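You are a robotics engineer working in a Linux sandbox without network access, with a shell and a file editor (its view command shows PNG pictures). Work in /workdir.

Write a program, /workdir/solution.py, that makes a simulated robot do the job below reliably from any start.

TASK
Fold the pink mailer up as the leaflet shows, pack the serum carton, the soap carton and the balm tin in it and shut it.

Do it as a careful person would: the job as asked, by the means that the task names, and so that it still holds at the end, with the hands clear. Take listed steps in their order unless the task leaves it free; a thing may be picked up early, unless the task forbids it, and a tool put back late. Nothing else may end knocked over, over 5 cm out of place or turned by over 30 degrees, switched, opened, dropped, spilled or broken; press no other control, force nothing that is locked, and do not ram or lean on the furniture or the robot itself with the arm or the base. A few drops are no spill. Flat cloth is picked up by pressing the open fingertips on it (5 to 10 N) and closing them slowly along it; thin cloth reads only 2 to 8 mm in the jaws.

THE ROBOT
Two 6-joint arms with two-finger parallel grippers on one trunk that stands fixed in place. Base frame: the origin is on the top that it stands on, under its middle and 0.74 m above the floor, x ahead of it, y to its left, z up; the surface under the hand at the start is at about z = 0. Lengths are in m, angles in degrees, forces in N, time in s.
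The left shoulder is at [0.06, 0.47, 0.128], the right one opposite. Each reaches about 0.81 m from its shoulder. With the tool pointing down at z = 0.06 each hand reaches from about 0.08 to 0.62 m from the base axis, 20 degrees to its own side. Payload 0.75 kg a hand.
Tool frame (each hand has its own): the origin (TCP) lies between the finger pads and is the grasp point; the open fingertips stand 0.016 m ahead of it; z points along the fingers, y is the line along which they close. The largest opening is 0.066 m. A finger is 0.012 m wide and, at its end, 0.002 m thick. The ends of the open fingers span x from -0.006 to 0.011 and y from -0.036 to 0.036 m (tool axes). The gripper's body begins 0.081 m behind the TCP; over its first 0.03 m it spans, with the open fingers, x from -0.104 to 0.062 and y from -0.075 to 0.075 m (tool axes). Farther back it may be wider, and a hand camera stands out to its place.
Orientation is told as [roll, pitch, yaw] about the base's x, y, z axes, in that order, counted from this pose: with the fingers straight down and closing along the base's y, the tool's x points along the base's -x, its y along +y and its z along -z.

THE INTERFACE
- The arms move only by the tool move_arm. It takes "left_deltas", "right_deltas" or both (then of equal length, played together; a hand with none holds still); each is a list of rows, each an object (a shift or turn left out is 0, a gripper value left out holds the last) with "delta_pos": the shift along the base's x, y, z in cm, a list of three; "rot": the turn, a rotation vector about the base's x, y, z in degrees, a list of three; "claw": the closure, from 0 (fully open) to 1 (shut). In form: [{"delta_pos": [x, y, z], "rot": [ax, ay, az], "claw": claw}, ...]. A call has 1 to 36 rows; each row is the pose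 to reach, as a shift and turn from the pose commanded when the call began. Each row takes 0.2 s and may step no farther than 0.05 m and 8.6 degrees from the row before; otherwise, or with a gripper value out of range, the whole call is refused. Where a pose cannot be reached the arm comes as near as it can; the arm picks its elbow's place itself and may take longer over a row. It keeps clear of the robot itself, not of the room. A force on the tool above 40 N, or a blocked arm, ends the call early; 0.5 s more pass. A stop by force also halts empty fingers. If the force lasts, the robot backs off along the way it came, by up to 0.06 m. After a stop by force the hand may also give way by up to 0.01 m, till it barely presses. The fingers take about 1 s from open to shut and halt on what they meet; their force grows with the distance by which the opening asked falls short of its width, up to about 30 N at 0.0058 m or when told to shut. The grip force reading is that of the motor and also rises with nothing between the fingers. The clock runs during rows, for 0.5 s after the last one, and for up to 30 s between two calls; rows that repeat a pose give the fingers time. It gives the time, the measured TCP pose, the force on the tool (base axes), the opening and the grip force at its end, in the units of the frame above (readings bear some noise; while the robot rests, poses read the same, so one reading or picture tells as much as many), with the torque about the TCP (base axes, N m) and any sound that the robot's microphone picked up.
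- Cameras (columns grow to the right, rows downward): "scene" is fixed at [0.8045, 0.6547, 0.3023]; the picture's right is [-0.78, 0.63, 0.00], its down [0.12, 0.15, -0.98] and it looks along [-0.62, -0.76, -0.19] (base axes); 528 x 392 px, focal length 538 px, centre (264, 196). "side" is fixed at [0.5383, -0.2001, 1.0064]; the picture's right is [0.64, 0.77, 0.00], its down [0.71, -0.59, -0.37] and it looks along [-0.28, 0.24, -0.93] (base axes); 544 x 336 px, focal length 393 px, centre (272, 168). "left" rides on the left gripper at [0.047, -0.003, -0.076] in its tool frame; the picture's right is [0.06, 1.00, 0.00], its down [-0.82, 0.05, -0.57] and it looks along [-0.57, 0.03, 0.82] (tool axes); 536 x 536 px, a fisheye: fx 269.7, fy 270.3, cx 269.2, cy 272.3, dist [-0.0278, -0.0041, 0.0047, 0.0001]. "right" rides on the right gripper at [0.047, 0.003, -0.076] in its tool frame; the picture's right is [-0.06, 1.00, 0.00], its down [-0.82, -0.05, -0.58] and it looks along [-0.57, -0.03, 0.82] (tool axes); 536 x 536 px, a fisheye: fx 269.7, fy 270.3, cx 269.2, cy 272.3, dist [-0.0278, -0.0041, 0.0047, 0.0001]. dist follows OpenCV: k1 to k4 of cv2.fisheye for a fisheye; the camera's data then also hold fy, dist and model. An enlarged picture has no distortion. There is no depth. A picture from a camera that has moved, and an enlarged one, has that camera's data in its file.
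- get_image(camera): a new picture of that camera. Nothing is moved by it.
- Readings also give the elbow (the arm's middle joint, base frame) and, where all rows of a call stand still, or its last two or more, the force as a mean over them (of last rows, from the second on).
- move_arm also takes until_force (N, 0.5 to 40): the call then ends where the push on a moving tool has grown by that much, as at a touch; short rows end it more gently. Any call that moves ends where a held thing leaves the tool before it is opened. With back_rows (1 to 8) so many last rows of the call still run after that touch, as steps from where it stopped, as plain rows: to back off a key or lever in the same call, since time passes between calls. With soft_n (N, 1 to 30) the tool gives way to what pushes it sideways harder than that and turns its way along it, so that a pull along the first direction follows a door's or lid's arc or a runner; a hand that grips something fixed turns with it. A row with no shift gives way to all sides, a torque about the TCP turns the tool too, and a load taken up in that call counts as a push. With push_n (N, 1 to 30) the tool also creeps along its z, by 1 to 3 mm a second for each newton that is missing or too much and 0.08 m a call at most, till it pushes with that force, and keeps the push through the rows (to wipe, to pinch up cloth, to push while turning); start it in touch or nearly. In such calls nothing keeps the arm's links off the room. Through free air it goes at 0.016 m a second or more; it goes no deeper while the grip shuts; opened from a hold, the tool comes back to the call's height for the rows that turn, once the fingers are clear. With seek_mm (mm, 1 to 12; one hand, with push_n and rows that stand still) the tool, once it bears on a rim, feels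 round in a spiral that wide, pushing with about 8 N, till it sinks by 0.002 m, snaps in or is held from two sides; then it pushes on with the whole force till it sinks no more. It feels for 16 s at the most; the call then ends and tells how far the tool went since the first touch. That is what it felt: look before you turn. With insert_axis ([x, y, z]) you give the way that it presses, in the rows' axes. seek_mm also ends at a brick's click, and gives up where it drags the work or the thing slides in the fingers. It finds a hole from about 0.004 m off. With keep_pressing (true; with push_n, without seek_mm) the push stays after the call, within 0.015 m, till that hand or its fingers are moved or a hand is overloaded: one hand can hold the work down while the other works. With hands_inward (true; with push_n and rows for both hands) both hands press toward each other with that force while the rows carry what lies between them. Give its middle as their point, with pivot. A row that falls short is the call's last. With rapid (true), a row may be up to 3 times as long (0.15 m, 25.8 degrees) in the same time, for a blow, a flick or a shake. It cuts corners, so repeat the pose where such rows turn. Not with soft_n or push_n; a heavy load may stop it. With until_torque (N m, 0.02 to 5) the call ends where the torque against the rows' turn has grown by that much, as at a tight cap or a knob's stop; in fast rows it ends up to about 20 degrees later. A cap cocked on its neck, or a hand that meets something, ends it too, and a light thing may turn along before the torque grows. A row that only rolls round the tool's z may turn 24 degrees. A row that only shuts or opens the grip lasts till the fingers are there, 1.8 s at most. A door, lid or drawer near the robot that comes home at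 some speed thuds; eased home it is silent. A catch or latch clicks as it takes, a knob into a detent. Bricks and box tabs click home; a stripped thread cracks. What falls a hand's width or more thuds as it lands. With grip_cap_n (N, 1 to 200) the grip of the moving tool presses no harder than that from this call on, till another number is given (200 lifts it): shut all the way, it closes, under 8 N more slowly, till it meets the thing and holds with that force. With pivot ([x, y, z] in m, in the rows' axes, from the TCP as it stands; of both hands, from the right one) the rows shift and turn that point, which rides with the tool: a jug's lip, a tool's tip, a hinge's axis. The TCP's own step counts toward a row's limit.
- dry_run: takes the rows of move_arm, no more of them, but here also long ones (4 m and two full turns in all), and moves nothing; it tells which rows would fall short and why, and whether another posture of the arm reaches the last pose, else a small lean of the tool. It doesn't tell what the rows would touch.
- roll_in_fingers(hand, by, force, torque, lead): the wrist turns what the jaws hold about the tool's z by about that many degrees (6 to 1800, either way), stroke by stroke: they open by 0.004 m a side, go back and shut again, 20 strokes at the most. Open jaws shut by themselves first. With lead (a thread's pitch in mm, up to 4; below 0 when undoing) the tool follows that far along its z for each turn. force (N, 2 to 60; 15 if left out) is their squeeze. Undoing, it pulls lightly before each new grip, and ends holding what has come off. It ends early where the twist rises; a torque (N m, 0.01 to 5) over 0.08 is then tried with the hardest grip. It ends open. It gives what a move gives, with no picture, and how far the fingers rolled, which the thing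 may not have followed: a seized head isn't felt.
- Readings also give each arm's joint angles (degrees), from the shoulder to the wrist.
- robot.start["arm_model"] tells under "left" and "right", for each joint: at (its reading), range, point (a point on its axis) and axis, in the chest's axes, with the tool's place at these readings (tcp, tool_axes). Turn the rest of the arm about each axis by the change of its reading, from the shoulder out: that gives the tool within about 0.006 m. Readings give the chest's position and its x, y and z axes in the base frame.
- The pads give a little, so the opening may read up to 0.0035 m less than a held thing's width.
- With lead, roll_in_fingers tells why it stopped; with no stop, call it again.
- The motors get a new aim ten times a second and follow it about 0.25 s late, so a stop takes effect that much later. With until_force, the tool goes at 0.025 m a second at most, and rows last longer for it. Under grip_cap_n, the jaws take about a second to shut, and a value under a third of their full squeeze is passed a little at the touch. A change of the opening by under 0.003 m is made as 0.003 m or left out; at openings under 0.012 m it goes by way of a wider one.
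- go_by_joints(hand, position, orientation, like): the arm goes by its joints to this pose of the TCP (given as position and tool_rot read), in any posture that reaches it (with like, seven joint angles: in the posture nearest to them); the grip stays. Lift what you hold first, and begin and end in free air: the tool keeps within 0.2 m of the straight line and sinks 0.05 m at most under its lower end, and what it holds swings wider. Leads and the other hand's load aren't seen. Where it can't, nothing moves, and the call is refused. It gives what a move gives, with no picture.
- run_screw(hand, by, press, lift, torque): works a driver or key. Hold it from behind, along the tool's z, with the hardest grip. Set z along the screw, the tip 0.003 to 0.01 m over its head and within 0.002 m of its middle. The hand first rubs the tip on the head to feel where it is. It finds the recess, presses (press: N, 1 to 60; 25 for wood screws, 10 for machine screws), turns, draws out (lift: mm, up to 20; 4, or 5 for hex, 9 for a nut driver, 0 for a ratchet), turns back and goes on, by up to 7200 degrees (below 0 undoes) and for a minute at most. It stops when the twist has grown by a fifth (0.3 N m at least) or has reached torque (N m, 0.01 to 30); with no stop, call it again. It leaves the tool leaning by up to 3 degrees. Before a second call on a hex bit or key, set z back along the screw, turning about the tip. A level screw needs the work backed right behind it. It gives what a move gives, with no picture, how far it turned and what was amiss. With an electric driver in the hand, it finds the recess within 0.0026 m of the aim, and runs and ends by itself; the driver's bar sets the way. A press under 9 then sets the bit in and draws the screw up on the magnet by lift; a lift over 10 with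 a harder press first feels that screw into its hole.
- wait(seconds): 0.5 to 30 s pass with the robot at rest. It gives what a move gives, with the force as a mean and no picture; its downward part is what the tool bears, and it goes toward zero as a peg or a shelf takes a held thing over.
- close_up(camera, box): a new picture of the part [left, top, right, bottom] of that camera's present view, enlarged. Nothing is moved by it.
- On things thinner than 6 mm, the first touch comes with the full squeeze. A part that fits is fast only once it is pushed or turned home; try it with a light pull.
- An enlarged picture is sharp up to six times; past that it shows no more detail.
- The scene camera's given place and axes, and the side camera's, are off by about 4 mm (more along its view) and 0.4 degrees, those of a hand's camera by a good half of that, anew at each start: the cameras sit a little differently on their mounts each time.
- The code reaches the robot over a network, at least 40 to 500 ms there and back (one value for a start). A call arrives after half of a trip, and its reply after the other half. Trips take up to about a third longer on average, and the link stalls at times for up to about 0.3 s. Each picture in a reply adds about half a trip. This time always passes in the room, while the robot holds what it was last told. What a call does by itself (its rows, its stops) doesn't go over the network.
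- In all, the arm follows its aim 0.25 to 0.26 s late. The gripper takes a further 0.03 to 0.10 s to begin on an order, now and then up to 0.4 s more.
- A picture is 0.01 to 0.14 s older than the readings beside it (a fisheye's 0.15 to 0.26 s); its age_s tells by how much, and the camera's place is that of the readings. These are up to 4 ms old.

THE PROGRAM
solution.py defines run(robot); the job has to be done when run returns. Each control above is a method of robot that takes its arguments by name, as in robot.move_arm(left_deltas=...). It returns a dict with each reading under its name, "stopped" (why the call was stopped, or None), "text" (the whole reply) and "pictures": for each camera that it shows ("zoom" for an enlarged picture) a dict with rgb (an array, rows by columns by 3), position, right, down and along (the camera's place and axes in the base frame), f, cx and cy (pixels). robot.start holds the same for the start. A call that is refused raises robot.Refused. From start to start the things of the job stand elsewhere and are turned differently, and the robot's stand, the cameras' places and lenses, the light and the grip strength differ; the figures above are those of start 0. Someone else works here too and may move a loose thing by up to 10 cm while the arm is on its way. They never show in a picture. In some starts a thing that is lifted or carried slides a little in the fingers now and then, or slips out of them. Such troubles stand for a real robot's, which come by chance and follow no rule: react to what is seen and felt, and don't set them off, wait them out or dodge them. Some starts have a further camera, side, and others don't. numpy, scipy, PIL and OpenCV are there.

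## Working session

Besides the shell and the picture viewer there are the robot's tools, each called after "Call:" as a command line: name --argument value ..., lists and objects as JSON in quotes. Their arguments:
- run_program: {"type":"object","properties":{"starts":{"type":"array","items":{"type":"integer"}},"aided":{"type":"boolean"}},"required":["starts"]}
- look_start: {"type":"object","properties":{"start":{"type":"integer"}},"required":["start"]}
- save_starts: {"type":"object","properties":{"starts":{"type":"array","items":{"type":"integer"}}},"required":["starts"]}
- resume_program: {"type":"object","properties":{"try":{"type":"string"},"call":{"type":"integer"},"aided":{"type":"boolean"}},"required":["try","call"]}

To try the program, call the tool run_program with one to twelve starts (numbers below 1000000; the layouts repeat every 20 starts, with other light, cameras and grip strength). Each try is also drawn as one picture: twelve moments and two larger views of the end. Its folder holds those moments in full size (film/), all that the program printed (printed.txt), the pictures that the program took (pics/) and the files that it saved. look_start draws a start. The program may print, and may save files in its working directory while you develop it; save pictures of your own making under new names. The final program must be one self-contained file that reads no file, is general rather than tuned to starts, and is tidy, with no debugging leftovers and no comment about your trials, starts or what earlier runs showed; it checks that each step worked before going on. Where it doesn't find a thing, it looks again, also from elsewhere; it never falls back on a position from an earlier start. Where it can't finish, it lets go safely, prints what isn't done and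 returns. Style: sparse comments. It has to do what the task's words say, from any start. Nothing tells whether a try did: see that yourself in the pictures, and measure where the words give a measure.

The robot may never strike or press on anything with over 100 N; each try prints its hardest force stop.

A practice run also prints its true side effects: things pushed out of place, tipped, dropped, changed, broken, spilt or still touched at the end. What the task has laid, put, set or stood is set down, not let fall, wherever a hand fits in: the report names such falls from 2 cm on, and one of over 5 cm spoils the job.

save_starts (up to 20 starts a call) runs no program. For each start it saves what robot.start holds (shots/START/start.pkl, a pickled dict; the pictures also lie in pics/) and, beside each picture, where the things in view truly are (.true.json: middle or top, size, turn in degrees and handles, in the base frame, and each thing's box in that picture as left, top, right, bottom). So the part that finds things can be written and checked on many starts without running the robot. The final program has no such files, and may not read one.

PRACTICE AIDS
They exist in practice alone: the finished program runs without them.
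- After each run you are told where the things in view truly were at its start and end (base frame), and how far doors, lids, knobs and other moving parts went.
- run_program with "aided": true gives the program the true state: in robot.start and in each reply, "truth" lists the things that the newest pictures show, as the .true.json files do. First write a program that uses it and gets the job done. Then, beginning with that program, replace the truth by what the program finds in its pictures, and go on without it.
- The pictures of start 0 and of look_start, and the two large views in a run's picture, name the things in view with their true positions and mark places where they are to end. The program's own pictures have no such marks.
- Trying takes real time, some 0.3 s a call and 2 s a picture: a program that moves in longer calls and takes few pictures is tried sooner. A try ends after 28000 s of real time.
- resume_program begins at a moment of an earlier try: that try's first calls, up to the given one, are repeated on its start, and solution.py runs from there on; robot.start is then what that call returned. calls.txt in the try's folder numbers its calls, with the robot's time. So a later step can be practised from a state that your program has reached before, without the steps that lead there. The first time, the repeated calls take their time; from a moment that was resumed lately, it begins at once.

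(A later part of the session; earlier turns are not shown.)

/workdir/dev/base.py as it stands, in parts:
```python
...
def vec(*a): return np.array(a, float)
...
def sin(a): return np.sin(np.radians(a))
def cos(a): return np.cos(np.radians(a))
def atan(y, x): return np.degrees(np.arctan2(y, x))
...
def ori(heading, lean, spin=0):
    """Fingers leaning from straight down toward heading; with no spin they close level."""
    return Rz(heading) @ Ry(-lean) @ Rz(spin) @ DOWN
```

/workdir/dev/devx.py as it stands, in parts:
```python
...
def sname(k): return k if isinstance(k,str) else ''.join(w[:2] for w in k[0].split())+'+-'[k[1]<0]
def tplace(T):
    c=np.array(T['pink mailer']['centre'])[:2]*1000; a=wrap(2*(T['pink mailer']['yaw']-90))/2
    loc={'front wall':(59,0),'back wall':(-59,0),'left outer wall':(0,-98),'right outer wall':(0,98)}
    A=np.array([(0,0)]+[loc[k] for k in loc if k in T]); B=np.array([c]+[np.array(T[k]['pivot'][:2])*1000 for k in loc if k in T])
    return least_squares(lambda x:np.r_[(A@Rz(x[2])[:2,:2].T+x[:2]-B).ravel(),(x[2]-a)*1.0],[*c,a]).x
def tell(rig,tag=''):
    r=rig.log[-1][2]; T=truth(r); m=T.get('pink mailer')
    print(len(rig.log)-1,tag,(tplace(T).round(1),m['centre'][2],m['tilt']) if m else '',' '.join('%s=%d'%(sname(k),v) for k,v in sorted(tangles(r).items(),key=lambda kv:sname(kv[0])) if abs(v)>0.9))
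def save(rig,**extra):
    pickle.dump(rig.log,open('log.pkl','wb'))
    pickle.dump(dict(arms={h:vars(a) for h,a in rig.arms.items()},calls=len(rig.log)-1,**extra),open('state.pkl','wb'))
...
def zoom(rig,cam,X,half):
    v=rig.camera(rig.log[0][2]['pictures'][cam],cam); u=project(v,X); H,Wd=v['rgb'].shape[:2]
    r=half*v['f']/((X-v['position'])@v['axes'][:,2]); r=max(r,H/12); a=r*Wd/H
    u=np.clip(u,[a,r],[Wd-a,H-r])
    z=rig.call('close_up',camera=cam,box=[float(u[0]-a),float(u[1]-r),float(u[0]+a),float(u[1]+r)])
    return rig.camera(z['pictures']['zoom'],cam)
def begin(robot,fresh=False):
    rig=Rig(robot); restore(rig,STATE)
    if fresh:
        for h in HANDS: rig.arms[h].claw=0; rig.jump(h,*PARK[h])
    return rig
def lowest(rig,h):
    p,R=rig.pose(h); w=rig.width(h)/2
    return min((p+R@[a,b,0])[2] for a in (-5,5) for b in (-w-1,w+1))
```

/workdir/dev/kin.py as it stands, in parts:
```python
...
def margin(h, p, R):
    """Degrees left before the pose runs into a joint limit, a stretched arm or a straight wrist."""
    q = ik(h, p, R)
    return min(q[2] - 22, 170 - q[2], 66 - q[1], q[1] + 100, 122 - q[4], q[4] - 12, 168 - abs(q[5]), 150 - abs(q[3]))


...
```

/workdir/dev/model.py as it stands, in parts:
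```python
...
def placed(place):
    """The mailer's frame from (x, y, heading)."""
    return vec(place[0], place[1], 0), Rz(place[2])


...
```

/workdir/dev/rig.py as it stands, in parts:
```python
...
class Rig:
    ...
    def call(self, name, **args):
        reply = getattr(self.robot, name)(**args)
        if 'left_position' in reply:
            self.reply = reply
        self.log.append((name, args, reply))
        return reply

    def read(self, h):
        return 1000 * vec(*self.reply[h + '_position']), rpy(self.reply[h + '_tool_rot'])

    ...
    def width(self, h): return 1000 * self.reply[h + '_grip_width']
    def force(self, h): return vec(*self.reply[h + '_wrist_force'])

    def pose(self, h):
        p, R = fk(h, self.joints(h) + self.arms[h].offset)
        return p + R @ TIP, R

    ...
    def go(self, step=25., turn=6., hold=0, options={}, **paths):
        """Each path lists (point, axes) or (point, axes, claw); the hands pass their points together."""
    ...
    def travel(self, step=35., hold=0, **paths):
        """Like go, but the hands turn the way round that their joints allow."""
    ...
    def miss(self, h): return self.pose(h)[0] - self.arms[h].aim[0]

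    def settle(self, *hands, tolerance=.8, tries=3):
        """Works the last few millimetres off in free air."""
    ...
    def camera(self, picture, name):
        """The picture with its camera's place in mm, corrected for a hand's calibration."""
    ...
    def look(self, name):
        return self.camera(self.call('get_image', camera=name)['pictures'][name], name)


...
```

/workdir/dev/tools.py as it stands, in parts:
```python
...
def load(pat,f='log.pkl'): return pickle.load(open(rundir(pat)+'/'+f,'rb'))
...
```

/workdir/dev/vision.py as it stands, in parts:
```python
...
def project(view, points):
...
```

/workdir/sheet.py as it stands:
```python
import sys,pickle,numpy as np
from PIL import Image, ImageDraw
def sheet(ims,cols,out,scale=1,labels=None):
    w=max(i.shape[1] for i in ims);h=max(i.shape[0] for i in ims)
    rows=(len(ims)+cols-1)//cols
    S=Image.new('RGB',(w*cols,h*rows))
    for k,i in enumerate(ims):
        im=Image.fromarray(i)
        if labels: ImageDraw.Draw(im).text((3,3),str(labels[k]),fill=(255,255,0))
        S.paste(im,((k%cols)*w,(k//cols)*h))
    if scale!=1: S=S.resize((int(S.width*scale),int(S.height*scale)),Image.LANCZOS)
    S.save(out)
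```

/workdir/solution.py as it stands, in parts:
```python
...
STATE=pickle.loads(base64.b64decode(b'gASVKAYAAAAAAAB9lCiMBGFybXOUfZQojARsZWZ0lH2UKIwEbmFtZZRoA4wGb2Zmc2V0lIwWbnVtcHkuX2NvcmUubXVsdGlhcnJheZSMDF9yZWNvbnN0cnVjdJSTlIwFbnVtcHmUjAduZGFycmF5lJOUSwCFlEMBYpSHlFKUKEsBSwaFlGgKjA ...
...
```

View /workdir/v/a.png

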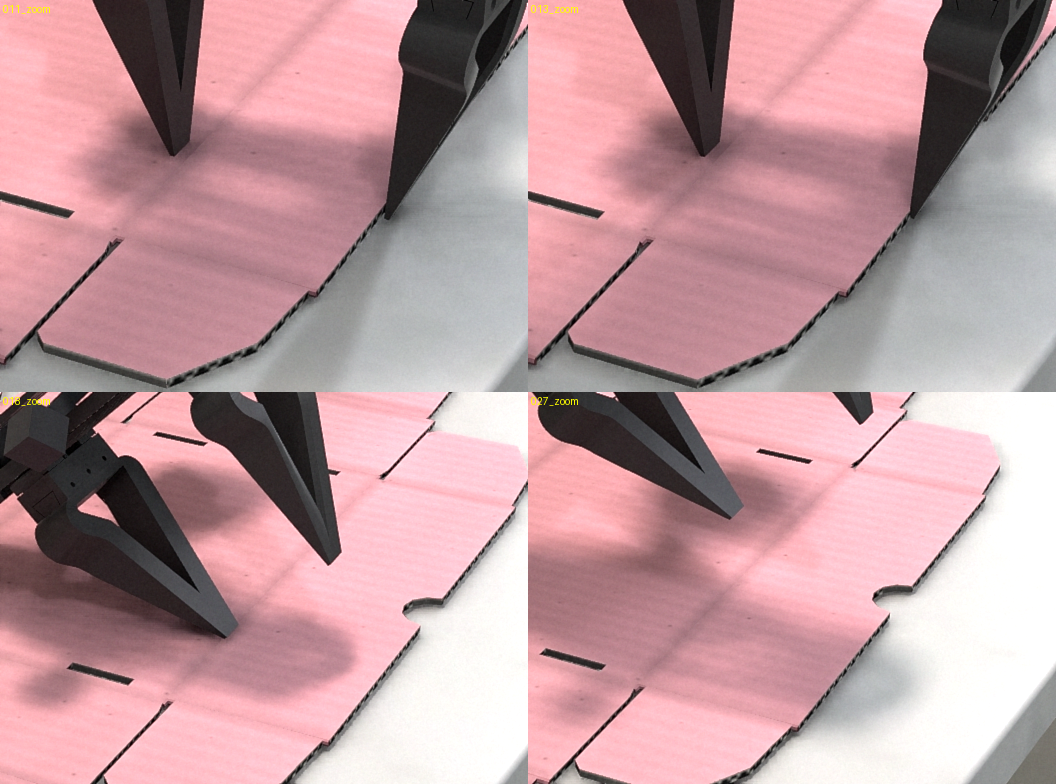

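```bash
cd /workdir/dev; python3 - <<'EOF'
s=open('devx.py').read()
s=s.replace("'%s=%d'%(sname(k),v)","'%s=%.1f'%(sname(k),v)").replace("abs(v)>0.9","abs(v)>0.45").replace("(tplace(T).round(1),m['centre'][2],m['tilt']) if m else ''","'%s z%d t%d'%(tplace(T).round(1),m['centre'][2]*1000,m['tilt']) if m else ''")
open('devx.py','w').write(s)
EOF
cat > e8.py <<'EOF'
def run(robot):
    rig=begin(robot,True); place=STATE['place']
    P,M=placed(place); W=lambda *a:P+M@vec(*a); y=place[2]
    def at(B,lean,w):
        R=ori(y,lean,90); d=R[:,1]*np.sign(R[:,1]@M[:,0]); return B+d*w/2,R
    def say(t): tell(rig,t);print('   ',rig.miss('right'),rig.force('right'),round(rig.width('right'),1),rig.reply['right_gripper_force'])
    try:
        V=-45
        rig.travel(right=[(*at(W(57,V,60),-3,66),0)])
        rig.go(step=10,right=[at(W(57,V,12),-3,66)]); rig.settle('right',tolerance=.5)
        rig.look('scene')
        rig.go(step=2,right=[at(W(57,V,-2),-3,66)],hold=1); say('down')
        rig.go(right=[(*at(W(57,V,-2),-3,66),.2)],hold=6,options=dict(grip_cap_n=12)); say('pinch')
        w=rig.width('right')
        for a in (-2,-1,0,1,2,4,7,12,20,30,45):
            rig.go(turn=2,right=[at(W(57,V,-2),a,w)]); say(a)
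            if a in (0,4): zoom(rig,'scene',W(110,V,0),25)
            if rig.width('right')<57: break
        zoom(rig,'scene',W(80,V,30),70)
        rig.go(right=[(*rig.arms['right'].aim,0)],hold=3); say('open')
        rig.go(right=[at(W(70,V,50),a,66)],hold=3); say('away')
        for i in range(2): rig.call('wait',seconds=3); tell(rig)
        zoom(rig,'scene',W(100,V,30),70)
    finally: save(rig,place=place)
EOF
cd ..; ./mk e8.py '009*'
```

```text
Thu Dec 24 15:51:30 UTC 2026
```

Call:
run_program --starts '[4]' --aided true

```text
start 4: the program ran to its end; ended at 25 s after 15 calls; force stops 0; side effects: none; picture: runs/015_start4/film.png
truly, at the start (base frame, m): pink mailer middle [0.277, -0.128, 0.002], turned 93.0 degrees; serum carton middle [0.198, 0.23, 0.024], turned 88.0 degrees; pink mailer inside top [0.273, -0.128, 0.003], turned 93.0 degrees; soap carton middle [0.268, 0.228, 0.02], turned 81.0 degrees; balm tin middle [0.341, 0.213, 0.02], turned 85.0 degrees; pink mailer right outer wall middle [0.27, 0.001, 0.002], turned to -0.0 degrees (shut 90.0, open 0.0); pink mailer right front ear middle [0.358, -0.001, 0.002], turned to -0.0 degrees (shut 90.0, open 0.0); pink mailer front wall middle [0.366, -0.122, 0.002], turned to 0.0 degrees (shut 90.0, open 0.0); pink mailer right wall top middle [0.268, 0.035, 0.002], turned to 0.0 degrees (shut 90.0, open 0.0); pink mailer right back ear middle [0.182, -0.012, 0.002], turned to 0.0 degrees (shut 90.0, open 0.0); pink mailer back wall middle [0.188, -0.133, 0.002], turned to -0.0 degrees (shut 90.0, open 0.0); pink mailer right inner wall middle [0.266, 0.068, 0.002], turned to 0.0 degrees (shut 90.0, open 0.0); order board middle [0.27, 0.224, 0.005], turned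 85.0 degrees; pink mailer left outer wall middle [0.285, -0.256, 0.002], turned to -0.0 degrees (shut 90.0, open 0.0); pink mailer right lid wing middle [0.093, -0.029, 0.002], turned to 0.0 degrees (shut 90.0, open 0.0); pink mailer left front ear middle [0.373, -0.243, 0.002], turned to -0.0 degrees (shut 90.0, open 0.0)
truly, at the end (base frame, m): pink mailer middle [0.272, -0.128, 0.002], turned 93.0 degrees; serum carton middle [0.198, 0.23, 0.024], turned 88.0 degrees; pink mailer inside top [0.268, -0.128, 0.003], turned 93.0 degrees; soap carton middle [0.268, 0.228, 0.02], turned 81.0 degrees; balm tin middle [0.341, 0.213, 0.02], turned 85.0 degrees; pink mailer front wall middle [0.361, -0.124, 0.002], turned to 0.0 degrees (shut 90.0, open 0.0); pink mailer left front ear middle [0.366, -0.245, 0.002], turned to 0.0 degrees (shut 90.0, open 0.0); pink mailer left outer wall middle [0.279, -0.257, 0.002], turned to 0.0 degrees (shut 90.0, open 0.0); pink mailer left wall top middle [0.28, -0.291, 0.002], turned to 0.0 degrees (shut 90.0, open 0.0); pink mailer right front ear middle [0.354, -0.003, 0.002], turned to 0.0 degrees (shut 90.0, open 0.0); pink mailer left inner wall middle [0.282, -0.324, 0.002], turned to 0.0 degrees (shut 90.0, open 0.0); pink mailer right outer wall middle [0.266, 0.001, 0.002], turned to 0.1 degrees (shut 90.0, open 0.0); pink mailer back wall middle [0.183, -0.133, 0.002], turned to -0.0 degrees (shut 90.0, open 0.0); pink mailer left back ear middle [0.19, -0.254, 0.002], turned to 0.0 degrees (shut 90.0, open 0.0); pink mailer right wall top middle [0.264, 0.034, 0.002], turned to -0.0 degrees (shut 90.0, open 0.0); pink mailer right back ear middle [0.178, -0.012, 0.002], turned to 0.0 degrees (shut 90.0, open 0.0)
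truly, parts that move: pink mailer right outer wall turns from 90 (shut) to 0 (open) degrees: -0 at the start, -0 to 0.2 on the way, 0.1 at the end; pink mailer right front ear turns from 90 (shut) to 0 (open) degrees: -0 at the start, -0 to -0 on the way, 0 at the end; pink mailer front wall turns from 90 (shut) to 0 (open) degrees: 0 at the start, 0 to 1.7 on the way, 0 at the end; pink mailer right wall top turns from 90 (shut) to 0 (open) degrees: 0 at the start, 0 to 0 on the way, -0 at the end; pink mailer right back ear turns from 90 (shut) to 0 (open) degrees: 0 at the start, 0 to 0 on the way, 0 at the end; pink mailer back wall turns from 90 (shut) to 0 (open) degrees: -0 at the start, -0 to -0 on the way, -0 at the end; pink mailer right inner wall turns from 90 (shut) to 0 (open) degrees: 0 at the start, 0 to 0 on the way, 0 at the end; pink mailer left outer wall turns from 90 (shut) to 0 (open) degrees: -0 at the start, -0 to 0.1 on the way, 0 at the end
7 down [ 277.  -127.6    3.4] z2 t0 
    [ 0.4 -0.1  8.2] [-4.3 -4.6 17.1] 65.0 0.0
8 pinch [ 279.  -127.4    3.4] z2 t0 
    [3.2 0.3 7.6] [ 1.6 -1.  11.9] 56.6 12.4
9 -2 [ 278.  -127.4    3.4] z2 t0 front=1.6
    [7.8 1.  7.9] [4.9 1.8 7.4] 54.6 6.0
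11 open [ 273.8 -128.     3.1] z2 t0 
    [8.2 0.7 7.8] [ 3.4  0.5 13.3] 65.4 0.0
12 away [ 272.  -128.     2.9] z2 t0 
    [-0.3 -0.1 -1.8] [ 0.1  0.  -1.4] 65.9 0.0
13  [ 272.  -128.     2.9] z2 t0 
14  [ 272.  -128.     2.9] z2 t0
```

```bash
cd /workdir/dev; cat > e9.py <<'EOF'
def run(robot):
    rig=begin(robot,True); place=STATE['place']
    P,M=placed(place); W=lambda *a:P+M@vec(*a); y=place[2]
    def say(t): tell(rig,t);print('   ',rig.miss('right'),rig.force('right'))
    try:
        L=ori(-75,40); U=85
        R=ori(90+y,10,-90); f=R[:,1]*33*np.sign(-R[2,1])
        rig.travel(left=[(W(75,60,60),L,1)],right=[(W(U,-155,60)-f,R,0)])
        rig.go(step=10,left=[(W(45,60,12),L)],right=[(W(U,-154,10)-f,R)]); rig.settle('left','right')
        rig.go(step=3,left=[(W(45,60,-5),L)],right=[(W(U,-154,1)-f,R)],hold=1)
        print(lowest(rig,'left'),lowest(rig,'right'),rig.miss('left'),rig.miss('right'),rig.force('left'),rig.force('right'))
        z0=1+rig.miss('right')[2]
        rig.look('right');tell(rig)
        A=lambda t,r:W(U,-94.5-r*cos(t),z0+r*sin(t))-f
        rig.go(step=2,right=[(W(U,-144,z0-1.5)-f,R),(A(0,48),R)]); say(0)
        for a in (10,20,35,50,65):
            rig.go(step=3,right=[(A(t,49),R) for t in np.arange(a-9,a+1,3)]); say(a)
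        zoom(rig,'scene',W(U,-120,30),50)
        rig.go(step=3,right=[(A(65,65),R)]); rig.look('right'); tell(rig,'off')
        for i in range(2): rig.call('wait',seconds=3); tell(rig)
        zoom(rig,'scene',W(U,-120,30),50)
    finally: save(rig,place=place,z0=z0)
EOF
cd ..; ./mk e9.py '009*'
```

```text
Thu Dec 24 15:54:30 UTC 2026
```

Call:
run_program --starts '[4]' --aided true

```text
start 4: the program ran to its end; ended at 34 s after 21 calls; force stops 0; side effects: mailer is still touched; picture: runs/016_start4/film.png
truly, at the start (base frame, m): pink mailer middle [0.277, -0.128, 0.002], turned 93.0 degrees; serum carton middle [0.198, 0.23, 0.024], turned 88.0 degrees; pink mailer inside top [0.273, -0.128, 0.003], turned 93.0 degrees; soap carton middle [0.268, 0.228, 0.02], turned 81.0 degrees; balm tin middle [0.341, 0.213, 0.02], turned 85.0 degrees; pink mailer right outer wall middle [0.27, 0.001, 0.002], turned to -0.0 degrees (shut 90.0, open 0.0); pink mailer right front ear middle [0.358, -0.001, 0.002], turned to -0.0 degrees (shut 90.0, open 0.0); pink mailer front wall middle [0.366, -0.122, 0.002], turned to 0.0 degrees (shut 90.0, open 0.0); pink mailer right wall top middle [0.268, 0.035, 0.002], turned to 0.0 degrees (shut 90.0, open 0.0); pink mailer right back ear middle [0.182, -0.012, 0.002], turned to 0.0 degrees (shut 90.0, open 0.0); pink mailer back wall middle [0.188, -0.133, 0.002], turned to -0.0 degrees (shut 90.0, open 0.0); pink mailer right inner wall middle [0.266, 0.068, 0.002], turned to 0.0 degrees (shut 90.0, open 0.0); order board middle [0.27, 0.224, 0.005], turned 85.0 degrees; pink mailer left outer wall middle [0.285, -0.256, 0.002], turned to -0.0 degrees (shut 90.0, open 0.0); pink mailer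 right lid wing middle [0.093, -0.029, 0.002], turned to 0.0 degrees (shut 90.0, open 0.0); pink mailer left front ear middle [0.373, -0.243, 0.002], turned to -0.0 degrees (shut 90.0, open 0.0)
truly, at the end (base frame, m): pink mailer middle [0.28, -0.131, 0.002], turned 94.0 degrees; serum carton middle [0.198, 0.23, 0.024], turned 88.0 degrees; pink mailer inside top [0.276, -0.131, 0.003], turned 94.0 degrees; soap carton middle [0.268, 0.228, 0.02], turned 81.0 degrees; balm tin middle [0.341, 0.213, 0.02], turned 85.0 degrees; pink mailer left front ear middle [0.377, -0.242, 0.013], turned to 25.9 degrees (shut 90.0, open 0.0); pink mailer right front ear middle [0.36, -0.003, 0.002], turned to 0.0 degrees (shut 90.0, open 0.0); pink mailer right outer wall middle [0.271, -0.002, 0.002], turned to 0.0 degrees (shut 90.0, open 0.0); pink mailer front wall middle [0.369, -0.124, 0.002], turned to 0.1 degrees (shut 90.0, open 0.0); pink mailer right wall top middle [0.269, 0.032, 0.002], turned to -0.0 degrees (shut 90.0, open 0.0); pink mailer left outer wall middle [0.29, -0.259, 0.002], turned to 0.0 degrees (shut 90.0, open 0.0); pink mailer left wall top middle [0.292, -0.293, 0.002], turned to -0.0 degrees (shut 90.0, open 0.0); pink mailer right inner wall middle [0.266, 0.065, 0.002], turned to -0.0 degrees (shut 90.0, open 0.0); pink mailer right back ear middle [0.184, -0.016, 0.002], turned to 0.0 degrees (shut 90.0, open 0.0); pink mailer back wall middle [0.191, -0.137, 0.002], turned to -0.0 degrees (shut 90.0, open 0.0); pink mailer left inner wall middle [0.295, -0.326, 0.002], turned to -0.0 degrees (shut 90.0, open 0.0)
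truly, parts that move: pink mailer right outer wall turns from 90 (shut) to 0 (open) degrees: -0 at the start, -0 to -0 on the way, 0 at the end; pink mailer right front ear turns from 90 (shut) to 0 (open) degrees: -0 at the start, -0 to -0 on the way, 0 at the end; pink mailer front wall turns from 90 (shut) to 0 (open) degrees: 0 at the start, 0 to 0.1 on the way, 0.1 at the end; pink mailer right wall top turns from 90 (shut) to 0 (open) degrees: 0 at the start, 0 to 0 on the way, -0 at the end; pink mailer right back ear turns from 90 (shut) to 0 (open) degrees: 0 at the start, 0 to 0 on the way, 0 at the end; pink mailer back wall turns from 90 (shut) to 0 (open) degrees: -0 at the start, -0 to -0 on the way, -0 at the end; pink mailer right inner wall turns from 90 (shut) to 0 (open) degrees: 0 at the start, 0 to 0 on the way, -0 at the end; pink mailer left outer wall turns from 90 (shut) to 0 (open) degrees: -0 at the start, -0 to -0 on the way, 0 at the end
3.8258778961018 2.6817223868063165 [ 0.8 -4.9 12.2] [0.7 0.5 1.9] [-0.8  1.4 10.2] [-0.8 -1.8  9. ]
9  [ 278.6 -130.     3.1] z2 t0 
10 0 [ 278.8 -130.2    3.2] z2 t0 
    [ 3.2 -8.3 -0.4] [-1.6 -5.4 -0.1]
11 10 [ 279.  -130.2    3.4] z2 t0 frea-=5.8
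    [ 3.4 -7.5 -3.3] [-0.5 -4.3 -1.7]
12 20 [ 279.  -130.2    3.4] z2 t0 frea-=15.0
    [ 3.8 -8.3 -2.9] [ 1.5 -4.4 -0.4]
13 35 [ 279.4 -130.2    3.7] z2 t0 frea-=28.5
    [ 4.6 -9.3 -1.9] [ 0.  -4.1  0. ]
14 50 [ 279.8 -130.4    3.7] z2 t0 frea-=42.4
    [ 5.2 -9.7 -0.2] [-1.2 -5.3  2.2]
15 65 [ 280.  -130.8    4.1] z2 t0 frea-=57.1
    [ 6.2 -9.4  2.2] [-3.4 -8.2  7.3]
18 off [ 280.4 -130.8    4.3] z2 t0 frea-=25.9
19  [ 280.4 -130.8    4.3] z2 t0 frea-=25.9
20  [ 280.4 -130.8    4.3] z2 t0 frea-=25.9
```

```bash
cd /workdir/dev; cat > e10.py <<'EOF'
def run(robot):
    rig=begin(robot); place=STATE['place']+[3,-3,1]; z0=STATE['z0']
    P,M=placed(place); W=lambda *a:P+M@vec(*a); y=place[2]
    def say(t): tell(rig,t);print('   ',rig.miss('right'),rig.force('right'))
    try:
        U=85
        R=ori(90+y,40,-90); f=R[:,1]*33*np.sign(-R[2,1])
        A=lambda t,r,o=1.5:W(U,-94.5-r*cos(t)-o*sin(t),z0+1.5+r*sin(t)-o*cos(t))-f
        rig.go(right=[(W(U,-170,50)-f,R),(W(U,-165,12)-f,R),(A(12,45),R)]); rig.look('right'); say('under')
        for top in (75,90,105,120,135,150,165):
            rig.go(step=6,right=[(A(t,45),R) for t in np.arange(top-45,top+1,5)]); say(top)
            rig.go(step=8,right=[(A(t,45),R) for t in np.arange(top,max(top-65,20),-5)]); tell(rig,'back')
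        rig.call('wait',seconds=20); tell(rig)
        zoom(rig,'scene',W(U,-100,30),70)
    finally: save(rig,place=place,z0=z0)
EOF
cd ..; ./mk e10.py '016*'; tail -3 runs/016_start4/calls.txt
```

```text
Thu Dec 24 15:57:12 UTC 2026
19 29.9 s wait
20 33.5 s wait
21 33.7 s close_up
```

Call:
resume_program --try "016_start4" --call 21 --aided true

```text
start 4: the program crashed; ended at 102 s after 17 calls; force stops 0; side effects: mailer is still touched; mailer left front ear is still touched; picture: runs/017_start4/film.png
truly, at the start (base frame, m): pink mailer middle [0.277, -0.128, 0.002], turned 93.0 degrees; serum carton middle [0.198, 0.23, 0.024], turned 88.0 degrees; pink mailer inside top [0.273, -0.128, 0.003], turned 93.0 degrees; soap carton middle [0.268, 0.228, 0.02], turned 81.0 degrees; balm tin middle [0.341, 0.213, 0.02], turned 85.0 degrees; pink mailer right outer wall middle [0.27, 0.001, 0.002], turned to -0.0 degrees (shut 90.0, open 0.0); pink mailer right front ear middle [0.358, -0.001, 0.002], turned to -0.0 degrees (shut 90.0, open 0.0); pink mailer front wall middle [0.366, -0.122, 0.002], turned to 0.0 degrees (shut 90.0, open 0.0); pink mailer right wall top middle [0.268, 0.035, 0.002], turned to 0.0 degrees (shut 90.0, open 0.0); pink mailer right back ear middle [0.182, -0.012, 0.002], turned to 0.0 degrees (shut 90.0, open 0.0); pink mailer back wall middle [0.188, -0.133, 0.002], turned to -0.0 degrees (shut 90.0, open 0.0); pink mailer right inner wall middle [0.266, 0.068, 0.002], turned to 0.0 degrees (shut 90.0, open 0.0); order board middle [0.27, 0.224, 0.005], turned 85.0 degrees; pink mailer left outer wall middle [0.285, -0.256, 0.002], turned to -0.0 degrees (shut 90.0, open 0.0); pink mailer right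 lid wing middle [0.093, -0.029, 0.002], turned to 0.0 degrees (shut 90.0, open 0.0); pink mailer left front ear middle [0.373, -0.243, 0.002], turned to -0.0 degrees (shut 90.0, open 0.0)
truly, at the end (base frame, m): pink mailer middle [0.281, -0.131, 0.002], turned 94.0 degrees; serum carton middle [0.198, 0.23, 0.024], turned 88.0 degrees; pink mailer inside top [0.277, -0.131, 0.003], turned 94.0 degrees; soap carton middle [0.268, 0.228, 0.02], turned 81.0 degrees; balm tin middle [0.341, 0.213, 0.02], turned 85.0 degrees; pink mailer left front ear middle [0.376, -0.214, 0.027], turned to 102.2 degrees (shut 90.0, open 0.0); pink mailer right front ear middle [0.36, -0.004, 0.002], turned to 0.0 degrees (shut 90.0, open 0.0); pink mailer right outer wall middle [0.271, -0.002, 0.002], turned to 0.0 degrees (shut 90.0, open 0.0); pink mailer front wall middle [0.37, -0.124, 0.002], turned to 0.0 degrees (shut 90.0, open 0.0); pink mailer right wall top middle [0.269, 0.031, 0.002], turned to -0.0 degrees (shut 90.0, open 0.0); pink mailer left outer wall middle [0.291, -0.26, 0.002], turned to 0.0 degrees (shut 90.0, open 0.0); pink mailer right inner wall middle [0.266, 0.064, 0.002], turned to -0.0 degrees (shut 90.0, open 0.0); pink mailer right back ear middle [0.184, -0.017, 0.002], turned to 0.0 degrees (shut 90.0, open 0.0); pink mailer left wall top middle [0.293, -0.293, 0.002], turned to -0.0 degrees (shut 90.0, open 0.0); pink mailer back wall middle [0.192, -0.138, 0.002], turned to -0.0 degrees (shut 90.0, open 0.0); pink mailer left inner wall middle [0.296, -0.327, 0.002], turned to -0.0 degrees (shut 90.0, open 0.0)
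truly, parts that move: pink mailer right outer wall turns from 90 (shut) to 0 (open) degrees: -0 at the start, -0 to -0 on the way, 0 at the end; pink mailer right front ear turns from 90 (shut) to 0 (open) degrees: -0 at the start, -0 to -0 on the way, 0 at the end; pink mailer front wall turns from 90 (shut) to 0 (open) degrees: 0 at the start, 0 to 0.2 on the way, 0 at the end; pink mailer right wall top turns from 90 (shut) to 0 (open) degrees: 0 at the start, 0 to 0 on the way, -0 at the end; pink mailer right back ear turns from 90 (shut) to 0 (open) degrees: 0 at the start, 0 to 0 on the way, 0 at the end; pink mailer back wall turns from 90 (shut) to 0 (open) degrees: -0 at the start, -0 to -0 on the way, -0 at the end; pink mailer right inner wall turns from 90 (shut) to 0 (open) degrees: 0 at the start, 0 to 0 on the way, -0 at the end; pink mailer left outer wall turns from 90 (shut) to 0 (open) degrees: -0 at the start, -0 to -0 on the way, 0 at the end
2 under [ 280.4 -130.8    4.3] z2 t0 frea-=25.9
    [-0.3  0.4 -0.6] [-1.8  0.3  1.5]
3 75 [ 280.8 -130.8    4.3] z2 t0 frea-=69.8
    [ 0.9 -2.5 -2. ] [-1.1 -0.4 -1.7]
4 back [ 280.8 -130.8    4.3] z2 t0 frea-=33.7
5 90 [ 280.8 -130.8    4.3] z2 t0 frea-=86.0
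    [ 1.5 -2.  -1.3] [-2.4 -2.6  0.3]
6 back [ 280.8 -130.8    4.3] z2 t0 frea-=42.2
7 105 [ 280.8 -130.8    4.3] z2 t0 frea-=101.6
    [ 1.4 -1.9 -0.6] [-1.4 -2.1 -0.6]
8 back [ 280.8 -130.8    4.3] z2 t0 frea-=50.8
9 120 [ 280.8 -131.     4.2] z2 t0 frea-=116.8
    [ 1.8 -1.9 -0.1] [-2.1 -2.2  0.8]
10 back [ 280.8 -131.     4.2] z2 t0 frea-=59.5
11 135 [ 280.8 -131.     4.2] z2 t0 frea-=133.5
    [ 1.  -0.4  0.1] [-2.7 -1.9  1.2]
12 back [ 280.8 -131.     4.2] z2 t0 frea-=73.9
13 150 [ 280.8 -131.     4.2] z2 t0 frea-=148.9
    [ 1.9 -0.3  0.6] [-1.4 -0.8  1.1]
14 back [ 280.8 -131.2    4.3] z2 t0 frea-=88.6
15 165 [ 280.8 -131.2    4.3] z2 t0 frea-=163.9
    [2.7 0.8 2.2] [-0.1 -0.2  1.5]
16 back [ 281.  -131.2    4.1] z2 t0 frea-=103.8
17  [ 281.  -131.2    4.1] z2 t0 frea-=102.2
Traceback (most recent call last):
  File "solution.py", line 544, in run
    zoom(rig,'scene',W(U,-100,30),70)
    ~~~~^^^^^^^^^^^^^^^^^^^^^^^^^^^^^
  File "solution.py", line 516, in zoom
    v=rig.camera(rig.log[0][2]['pictures'][cam],cam); u=project(v,X); H,Wd=v['rgb'].shape[:2]
                 ~~~~~~~~~~~~~~~~~~~~~~~~~^^^^^
KeyError: 'scene'
```

```bash
cd /workdir/dev; python3 - <<'EOF'
s=open('devx.py').read()
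s=s.replace("v=rig.camera(rig.log[0][2]['pictures'][cam],cam); u=project","v=SCENE(rig,cam); u=project")
s+='''
_cams={}
def SCENE(rig,cam):
    if cam not in _cams:
        _cams[cam]=rig.camera(rig.log[0][2]['pictures'][cam],cam) if cam in rig.log[0][2].get('pictures',{}) else rig.look(cam)
    return _cams[cam]
'''
open('devx.py','w').write(s)
EOF
cat > e10.py <<'EOF'
def run(robot):
    rig=begin(robot); place=STATE['place']+[3,-3,1]; z0=STATE['z0']
    P,M=placed(place); W=lambda *a:P+M@vec(*a); y=place[2]
    def say(t): tell(rig,t);print('   ',rig.miss('right'),rig.force('right'))
    try:
        U=85
        R=ori(90+y,40,-90); f=R[:,1]*33*np.sign(-R[2,1])
        A=lambda t,r,o=1.5:W(U,-94.5-r*cos(t)-o*sin(t),z0+1.5+r*sin(t)-o*cos(t))-f
        arc=lambda a,b,r=45:rig.go(step=8,right=[(A(t,r),R) for t in np.linspace(a,b,int(abs(a-b)/6)+2)])
        rig.go(right=[(W(U,-170,50)-f,R),(W(U,-165,12)-f,R),(A(12,45),R)]); rig.look('right'); say('under')
        arc(12,90); tell(rig,90); rig.call('wait',seconds=30); tell(rig); arc(90,25); tell(rig,'back')
        for i in range(3): arc(25,90); arc(90,25); tell(rig,'again')
        for top in (140,160,175,185):
            arc(top-110,top); say(top); arc(top,top-100); tell(rig,'back')
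        rig.call('wait',seconds=20); tell(rig)
        rig.go(right=[(A(85,70),R),(A(115,70),R),(A(115,45),R)]); tell(rig,'inside')
        for low in (70,50,30):
            arc(low+45,low); tell(rig,low); arc(low,110); tell(rig,'back')
    finally: save(rig,place=place,z0=z0)
EOF
cd ..; ./mk e10.py '016*'
```

```text
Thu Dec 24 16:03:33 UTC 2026
```

Call:
resume_program --try "016_start4" --call 21 --aided true

```text
start 4: the program ran to its end; ended at 167 s after 27 calls; force stops 0; side effects: mailer is still touched; picture: runs/018_start4/film.png
truly, at the start (base frame, m): pink mailer middle [0.277, -0.128, 0.002], turned 93.0 degrees; serum carton middle [0.198, 0.23, 0.024], turned 88.0 degrees; pink mailer inside top [0.273, -0.128, 0.003], turned 93.0 degrees; soap carton middle [0.268, 0.228, 0.02], turned 81.0 degrees; balm tin middle [0.341, 0.213, 0.02], turned 85.0 degrees; pink mailer right outer wall middle [0.27, 0.001, 0.002], turned to -0.0 degrees (shut 90.0, open 0.0); pink mailer right front ear middle [0.358, -0.001, 0.002], turned to -0.0 degrees (shut 90.0, open 0.0); pink mailer front wall middle [0.366, -0.122, 0.002], turned to 0.0 degrees (shut 90.0, open 0.0); pink mailer right wall top middle [0.268, 0.035, 0.002], turned to 0.0 degrees (shut 90.0, open 0.0); pink mailer right back ear middle [0.182, -0.012, 0.002], turned to 0.0 degrees (shut 90.0, open 0.0); pink mailer back wall middle [0.188, -0.133, 0.002], turned to -0.0 degrees (shut 90.0, open 0.0); pink mailer right inner wall middle [0.266, 0.068, 0.002], turned to 0.0 degrees (shut 90.0, open 0.0); order board middle [0.27, 0.224, 0.005], turned 85.0 degrees; pink mailer left outer wall middle [0.285, -0.256, 0.002], turned to -0.0 degrees (shut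 90.0, open 0.0); pink mailer right lid wing middle [0.093, -0.029, 0.002], turned to 0.0 degrees (shut 90.0, open 0.0); pink mailer left front ear middle [0.373, -0.243, 0.002], turned to -0.0 degrees (shut 90.0, open 0.0)
truly, at the end (base frame, m): pink mailer middle [0.281, -0.131, 0.002], turned 95.0 degrees; serum carton middle [0.198, 0.23, 0.024], turned 88.0 degrees; pink mailer inside top [0.278, -0.131, 0.003], turned 95.0 degrees; soap carton middle [0.268, 0.228, 0.02], turned 81.0 degrees; balm tin middle [0.341, 0.213, 0.02], turned 85.0 degrees; pink mailer left front ear middle [0.378, -0.234, 0.023], turned to 54.8 degrees (shut 90.0, open 0.0); pink mailer right front ear middle [0.36, -0.003, 0.002], turned to 0.0 degrees (shut 90.0, open 0.0); pink mailer right outer wall middle [0.271, -0.003, 0.002], turned to 0.0 degrees (shut 90.0, open 0.0); pink mailer front wall middle [0.37, -0.124, 0.002], turned to 0.0 degrees (shut 90.0, open 0.0); pink mailer right wall top middle [0.269, 0.031, 0.002], turned to -0.0 degrees (shut 90.0, open 0.0); pink mailer left outer wall middle [0.292, -0.26, 0.002], turned to 0.0 degrees (shut 90.0, open 0.0); pink mailer right inner wall middle [0.266, 0.064, 0.002], turned to -0.0 degrees (shut 90.0, open 0.0); pink mailer right back ear middle [0.184, -0.017, 0.002], turned to 0.0 degrees (shut 90.0, open 0.0); pink mailer back wall middle [0.192, -0.138, 0.002], turned to -0.0 degrees (shut 90.0, open 0.0); pink mailer left wall top middle [0.294, -0.294, 0.002], turned to -0.0 degrees (shut 90.0, open 0.0); pink mailer left inner wall middle [0.297, -0.327, 0.002], turned to -0.0 degrees (shut 90.0, open 0.0)
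truly, parts that move: pink mailer right outer wall turns from 90 (shut) to 0 (open) degrees: -0 at the start, -0 to -0 on the way, 0 at the end; pink mailer right front ear turns from 90 (shut) to 0 (open) degrees: -0 at the start, -0 to -0 on the way, 0 at the end; pink mailer front wall turns from 90 (shut) to 0 (open) degrees: 0 at the start, 0 to 0.1 on the way, 0 at the end; pink mailer right wall top turns from 90 (shut) to 0 (open) degrees: 0 at the start, 0 to 0 on the way, -0 at the end; pink mailer right back ear turns from 90 (shut) to 0 (open) degrees: 0 at the start, 0 to 0 on the way, 0 at the end; pink mailer back wall turns from 90 (shut) to 0 (open) degrees: -0 at the start, -0 to -0 on the way, -0 at the end; pink mailer right inner wall turns from 90 (shut) to 0 (open) degrees: 0 at the start, 0 to 0 on the way, -0 at the end; pink mailer left outer wall turns from 90 (shut) to 0 (open) degrees: -0 at the start, -0 to -0 on the way, 0 at the end
2 under [ 280.4 -130.8    4.3] z2 t0 frea-=25.9
    [ 0.1  0.1 -0.5] [-1.8  0.3  1.5]
3 90 [ 280.6 -130.8    4.3] z2 t0 frea-=85.5
4  [ 280.8 -130.8    4.3] z2 t0 frea-=88.3
5 back [ 280.8 -131.     4.2] z2 t0 frea-=51.1
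7 again [ 280.8 -131.     4.2] z2 t0 frea-=51.1
9 again [ 281. -131.    4.] z2 t0 frea-=51.1
11 again [ 281. -131.    4.] z2 t0 frea-=51.1
12 140 [ 281.  -131.2    4.1] z2 t0 frea-=138.5
    [ 1.5 -0.6  0.2] [-1.5 -0.3  0.7]
13 back [ 281.  -131.2    4.1] z2 t0 frea-=71.0
14 160 [ 281.  -131.2    4.1] z2 t0 frea-=159.9
    [2.1 0.  0.7] [-0.9 -1.7  1.5]
15 back [ 281.  -131.2    4.1] z2 t0 frea-=82.8
16 175 [ 281.  -131.2    4.1] z2 t0 frea-=172.0
    [2.5 0.6 3.3] [ 0.5 -1.2  5.3]
17 back [ 281.  -131.2    4.1] z2 t0 frea-=92.6
18 185 [ 281.4 -131.     4.6] z2 t0 frea-=172.0
    [ 2.8 -0.1 10.7] [-4.4 -9.5 18.3]
19 back [ 281.4 -131.     4.6] z2 t0 frea-=98.3
20  [ 281.4 -131.     4.6] z2 t0 frea-=98.2
21 inside [ 281.4 -131.     4.6] z2 t0 frea-=100.2
22 70 [ 281.4 -131.     4.6] z2 t0 frea-=57.0
23 back [ 281.4 -131.     4.6] z2 t0 frea-=90.0
24 50 [ 281.4 -131.     4.6] z2 t0 frea-=41.0
25 back [ 281.4 -131.     4.6] z2 t0 frea-=72.4
26 30 [ 281.4 -131.2    4.5] z2 t0 frea-=23.8
27 back [ 281.4 -131.2    4.5] z2 t0 frea-=54.8
```

```bash
cd /workdir/dev; cat > e11.py <<'EOF'
def run(robot):
    rig=begin(robot,True); out=[]
    v=SCENE(rig,'scene'); X=vec(360,-150,90); a=atan(*(v['position']-X)[1::-1]); print(v['position'],a)
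    for sp,claw in ((0,0),(90,0),(0,1),(45,1)):
        R=ori(a+sp,0)
        if margin('right',X,R)<3: R=ori(a+sp+180,0)
        rig.travel(right=[(X,R,claw)],hold=6)
        z=zoom(rig,'scene',X+[0,0,110],130); out.append((z,rig.pose('right')))
    pickle.dump(out,open('hand.pkl','wb'))
EOF
cd ..; ./mk e11.py '009*'
```

```text
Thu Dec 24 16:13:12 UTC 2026
```

Call:
run_program --starts '[4]'

```text
start 4: the program ran to its end; ended at 23 s after 10 calls; force stops 0; side effects: none; picture: runs/019_start4/film.png
truly, at the start (base frame, m): pink mailer middle [0.277, -0.128, 0.002], turned 93.0 degrees; serum carton middle [0.198, 0.23, 0.024], turned 88.0 degrees; pink mailer inside top [0.273, -0.128, 0.003], turned 93.0 degrees; soap carton middle [0.268, 0.228, 0.02], turned 81.0 degrees; balm tin middle [0.341, 0.213, 0.02], turned 85.0 degrees; pink mailer right outer wall middle [0.27, 0.001, 0.002], turned to -0.0 degrees (shut 90.0, open 0.0); pink mailer right front ear middle [0.358, -0.001, 0.002], turned to -0.0 degrees (shut 90.0, open 0.0); pink mailer front wall middle [0.366, -0.122, 0.002], turned to 0.0 degrees (shut 90.0, open 0.0); pink mailer right wall top middle [0.268, 0.035, 0.002], turned to 0.0 degrees (shut 90.0, open 0.0); pink mailer right back ear middle [0.182, -0.012, 0.002], turned to 0.0 degrees (shut 90.0, open 0.0); pink mailer back wall middle [0.188, -0.133, 0.002], turned to -0.0 degrees (shut 90.0, open 0.0); pink mailer right inner wall middle [0.266, 0.068, 0.002], turned to 0.0 degrees (shut 90.0, open 0.0); order board middle [0.27, 0.224, 0.005], turned 85.0 degrees; pink mailer left outer wall middle [0.285, -0.256, 0.002], turned to -0.0 degrees (shut 90.0, open 0.0); pink mailer right lid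 wing middle [0.093, -0.029, 0.002], turned to 0.0 degrees (shut 90.0, open 0.0); pink mailer left front ear middle [0.373, -0.243, 0.002], turned to -0.0 degrees (shut 90.0, open 0.0)
truly, at the end (base frame, m): pink mailer middle [0.277, -0.128, 0.002], turned 93.0 degrees; serum carton middle [0.198, 0.23, 0.024], turned 88.0 degrees; pink mailer inside top [0.273, -0.128, 0.003], turned 93.0 degrees; soap carton middle [0.268, 0.228, 0.02], turned 81.0 degrees; balm tin middle [0.341, 0.213, 0.02], turned 85.0 degrees; pink mailer front wall middle [0.366, -0.122, 0.002], turned to 0.0 degrees (shut 90.0, open 0.0); pink mailer left front ear middle [0.373, -0.243, 0.002], turned to -0.0 degrees (shut 90.0, open 0.0); pink mailer left outer wall middle [0.285, -0.256, 0.002], turned to -0.0 degrees (shut 90.0, open 0.0); pink mailer right front ear middle [0.358, -0.001, 0.002], turned to -0.0 degrees (shut 90.0, open 0.0); pink mailer left wall top middle [0.287, -0.29, 0.002], turned to 0.0 degrees (shut 90.0, open 0.0); pink mailer right outer wall middle [0.27, 0.001, 0.002], turned to -0.0 degrees (shut 90.0, open 0.0); pink mailer back wall middle [0.188, -0.133, 0.002], turned to -0.0 degrees (shut 90.0, open 0.0); pink mailer left inner wall middle [0.289, -0.323, 0.002], turned to 0.0 degrees (shut 90.0, open 0.0); pink mailer left back ear middle [0.196, -0.254, 0.002], turned to 0.0 degrees (shut 90.0, open 0.0); pink mailer right wall top middle [0.268, 0.035, 0.002], turned to 0.0 degrees (shut 90.0, open 0.0); pink mailer right back ear middle [0.182, -0.012, 0.002], turned to 0.0 degrees (shut 90.0, open 0.0)
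truly, parts that move: pink mailer right outer wall turns from 90 (shut) to 0 (open) degrees: -0 at the start, -0 to -0 on the way, -0 at the end; pink mailer right front ear turns from 90 (shut) to 0 (open) degrees: -0 at the start, -0 to -0 on the way, -0 at the end; pink mailer front wall turns from 90 (shut) to 0 (open) degrees: 0 at the start, 0 to 0 on the way, 0 at the end; pink mailer right wall top turns from 90 (shut) to 0 (open) degrees: 0 at the start, 0 to 0 on the way, 0 at the end; pink mailer right back ear turns from 90 (shut) to 0 (open) degrees: 0 at the start, 0 to 0 on the way, 0 at the end; pink mailer back wall turns from 90 (shut) to 0 (open) degrees: -0 at the start, -0 to -0 on the way, -0 at the end; pink mailer right inner wall turns from 90 (shut) to 0 (open) degrees: 0 at the start, 0 to 0 on the way, 0 at the end; pink mailer left outer wall turns from 90 (shut) to 0 (open) degrees: -0 at the start, -0 to -0 on the way, -0 at the end
[ 678.1 -783.3  417.2] -63.330097699613795
```

```bash
cd /workdir/dev; cat > t.py <<'EOF'
from tools import *
out=load('019*','hand.pkl'); ims=[]
for z,(p,R) in out:
    im=cv2.resize(np.clip(z['rgb']*2.0,0,255).astype(np.uint8),None,fx=1.5,fy=1.5)
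    k=0 if abs(R[:,0]@z['axes'][:,0])>abs(R[:,1]@z['axes'][:,0]) else 1
    for a in range(-100,101,25):
        for b in range(0,-226,-25):
            X=np.zeros(3); X[k]=a; X[2]=b; u=project(z,p+R@X)*1.5
            cv2.circle(im,tuple(np.round(u).astype(int)),1,(255,255,0) if a>0 else (0,255,0) if a==0 else (0,255,255),-1)
    ims.append(im)
sheet(ims,2,'/workdir/v/a.png',1)
EOF
python3 t.py
```

```text
(no output)
```

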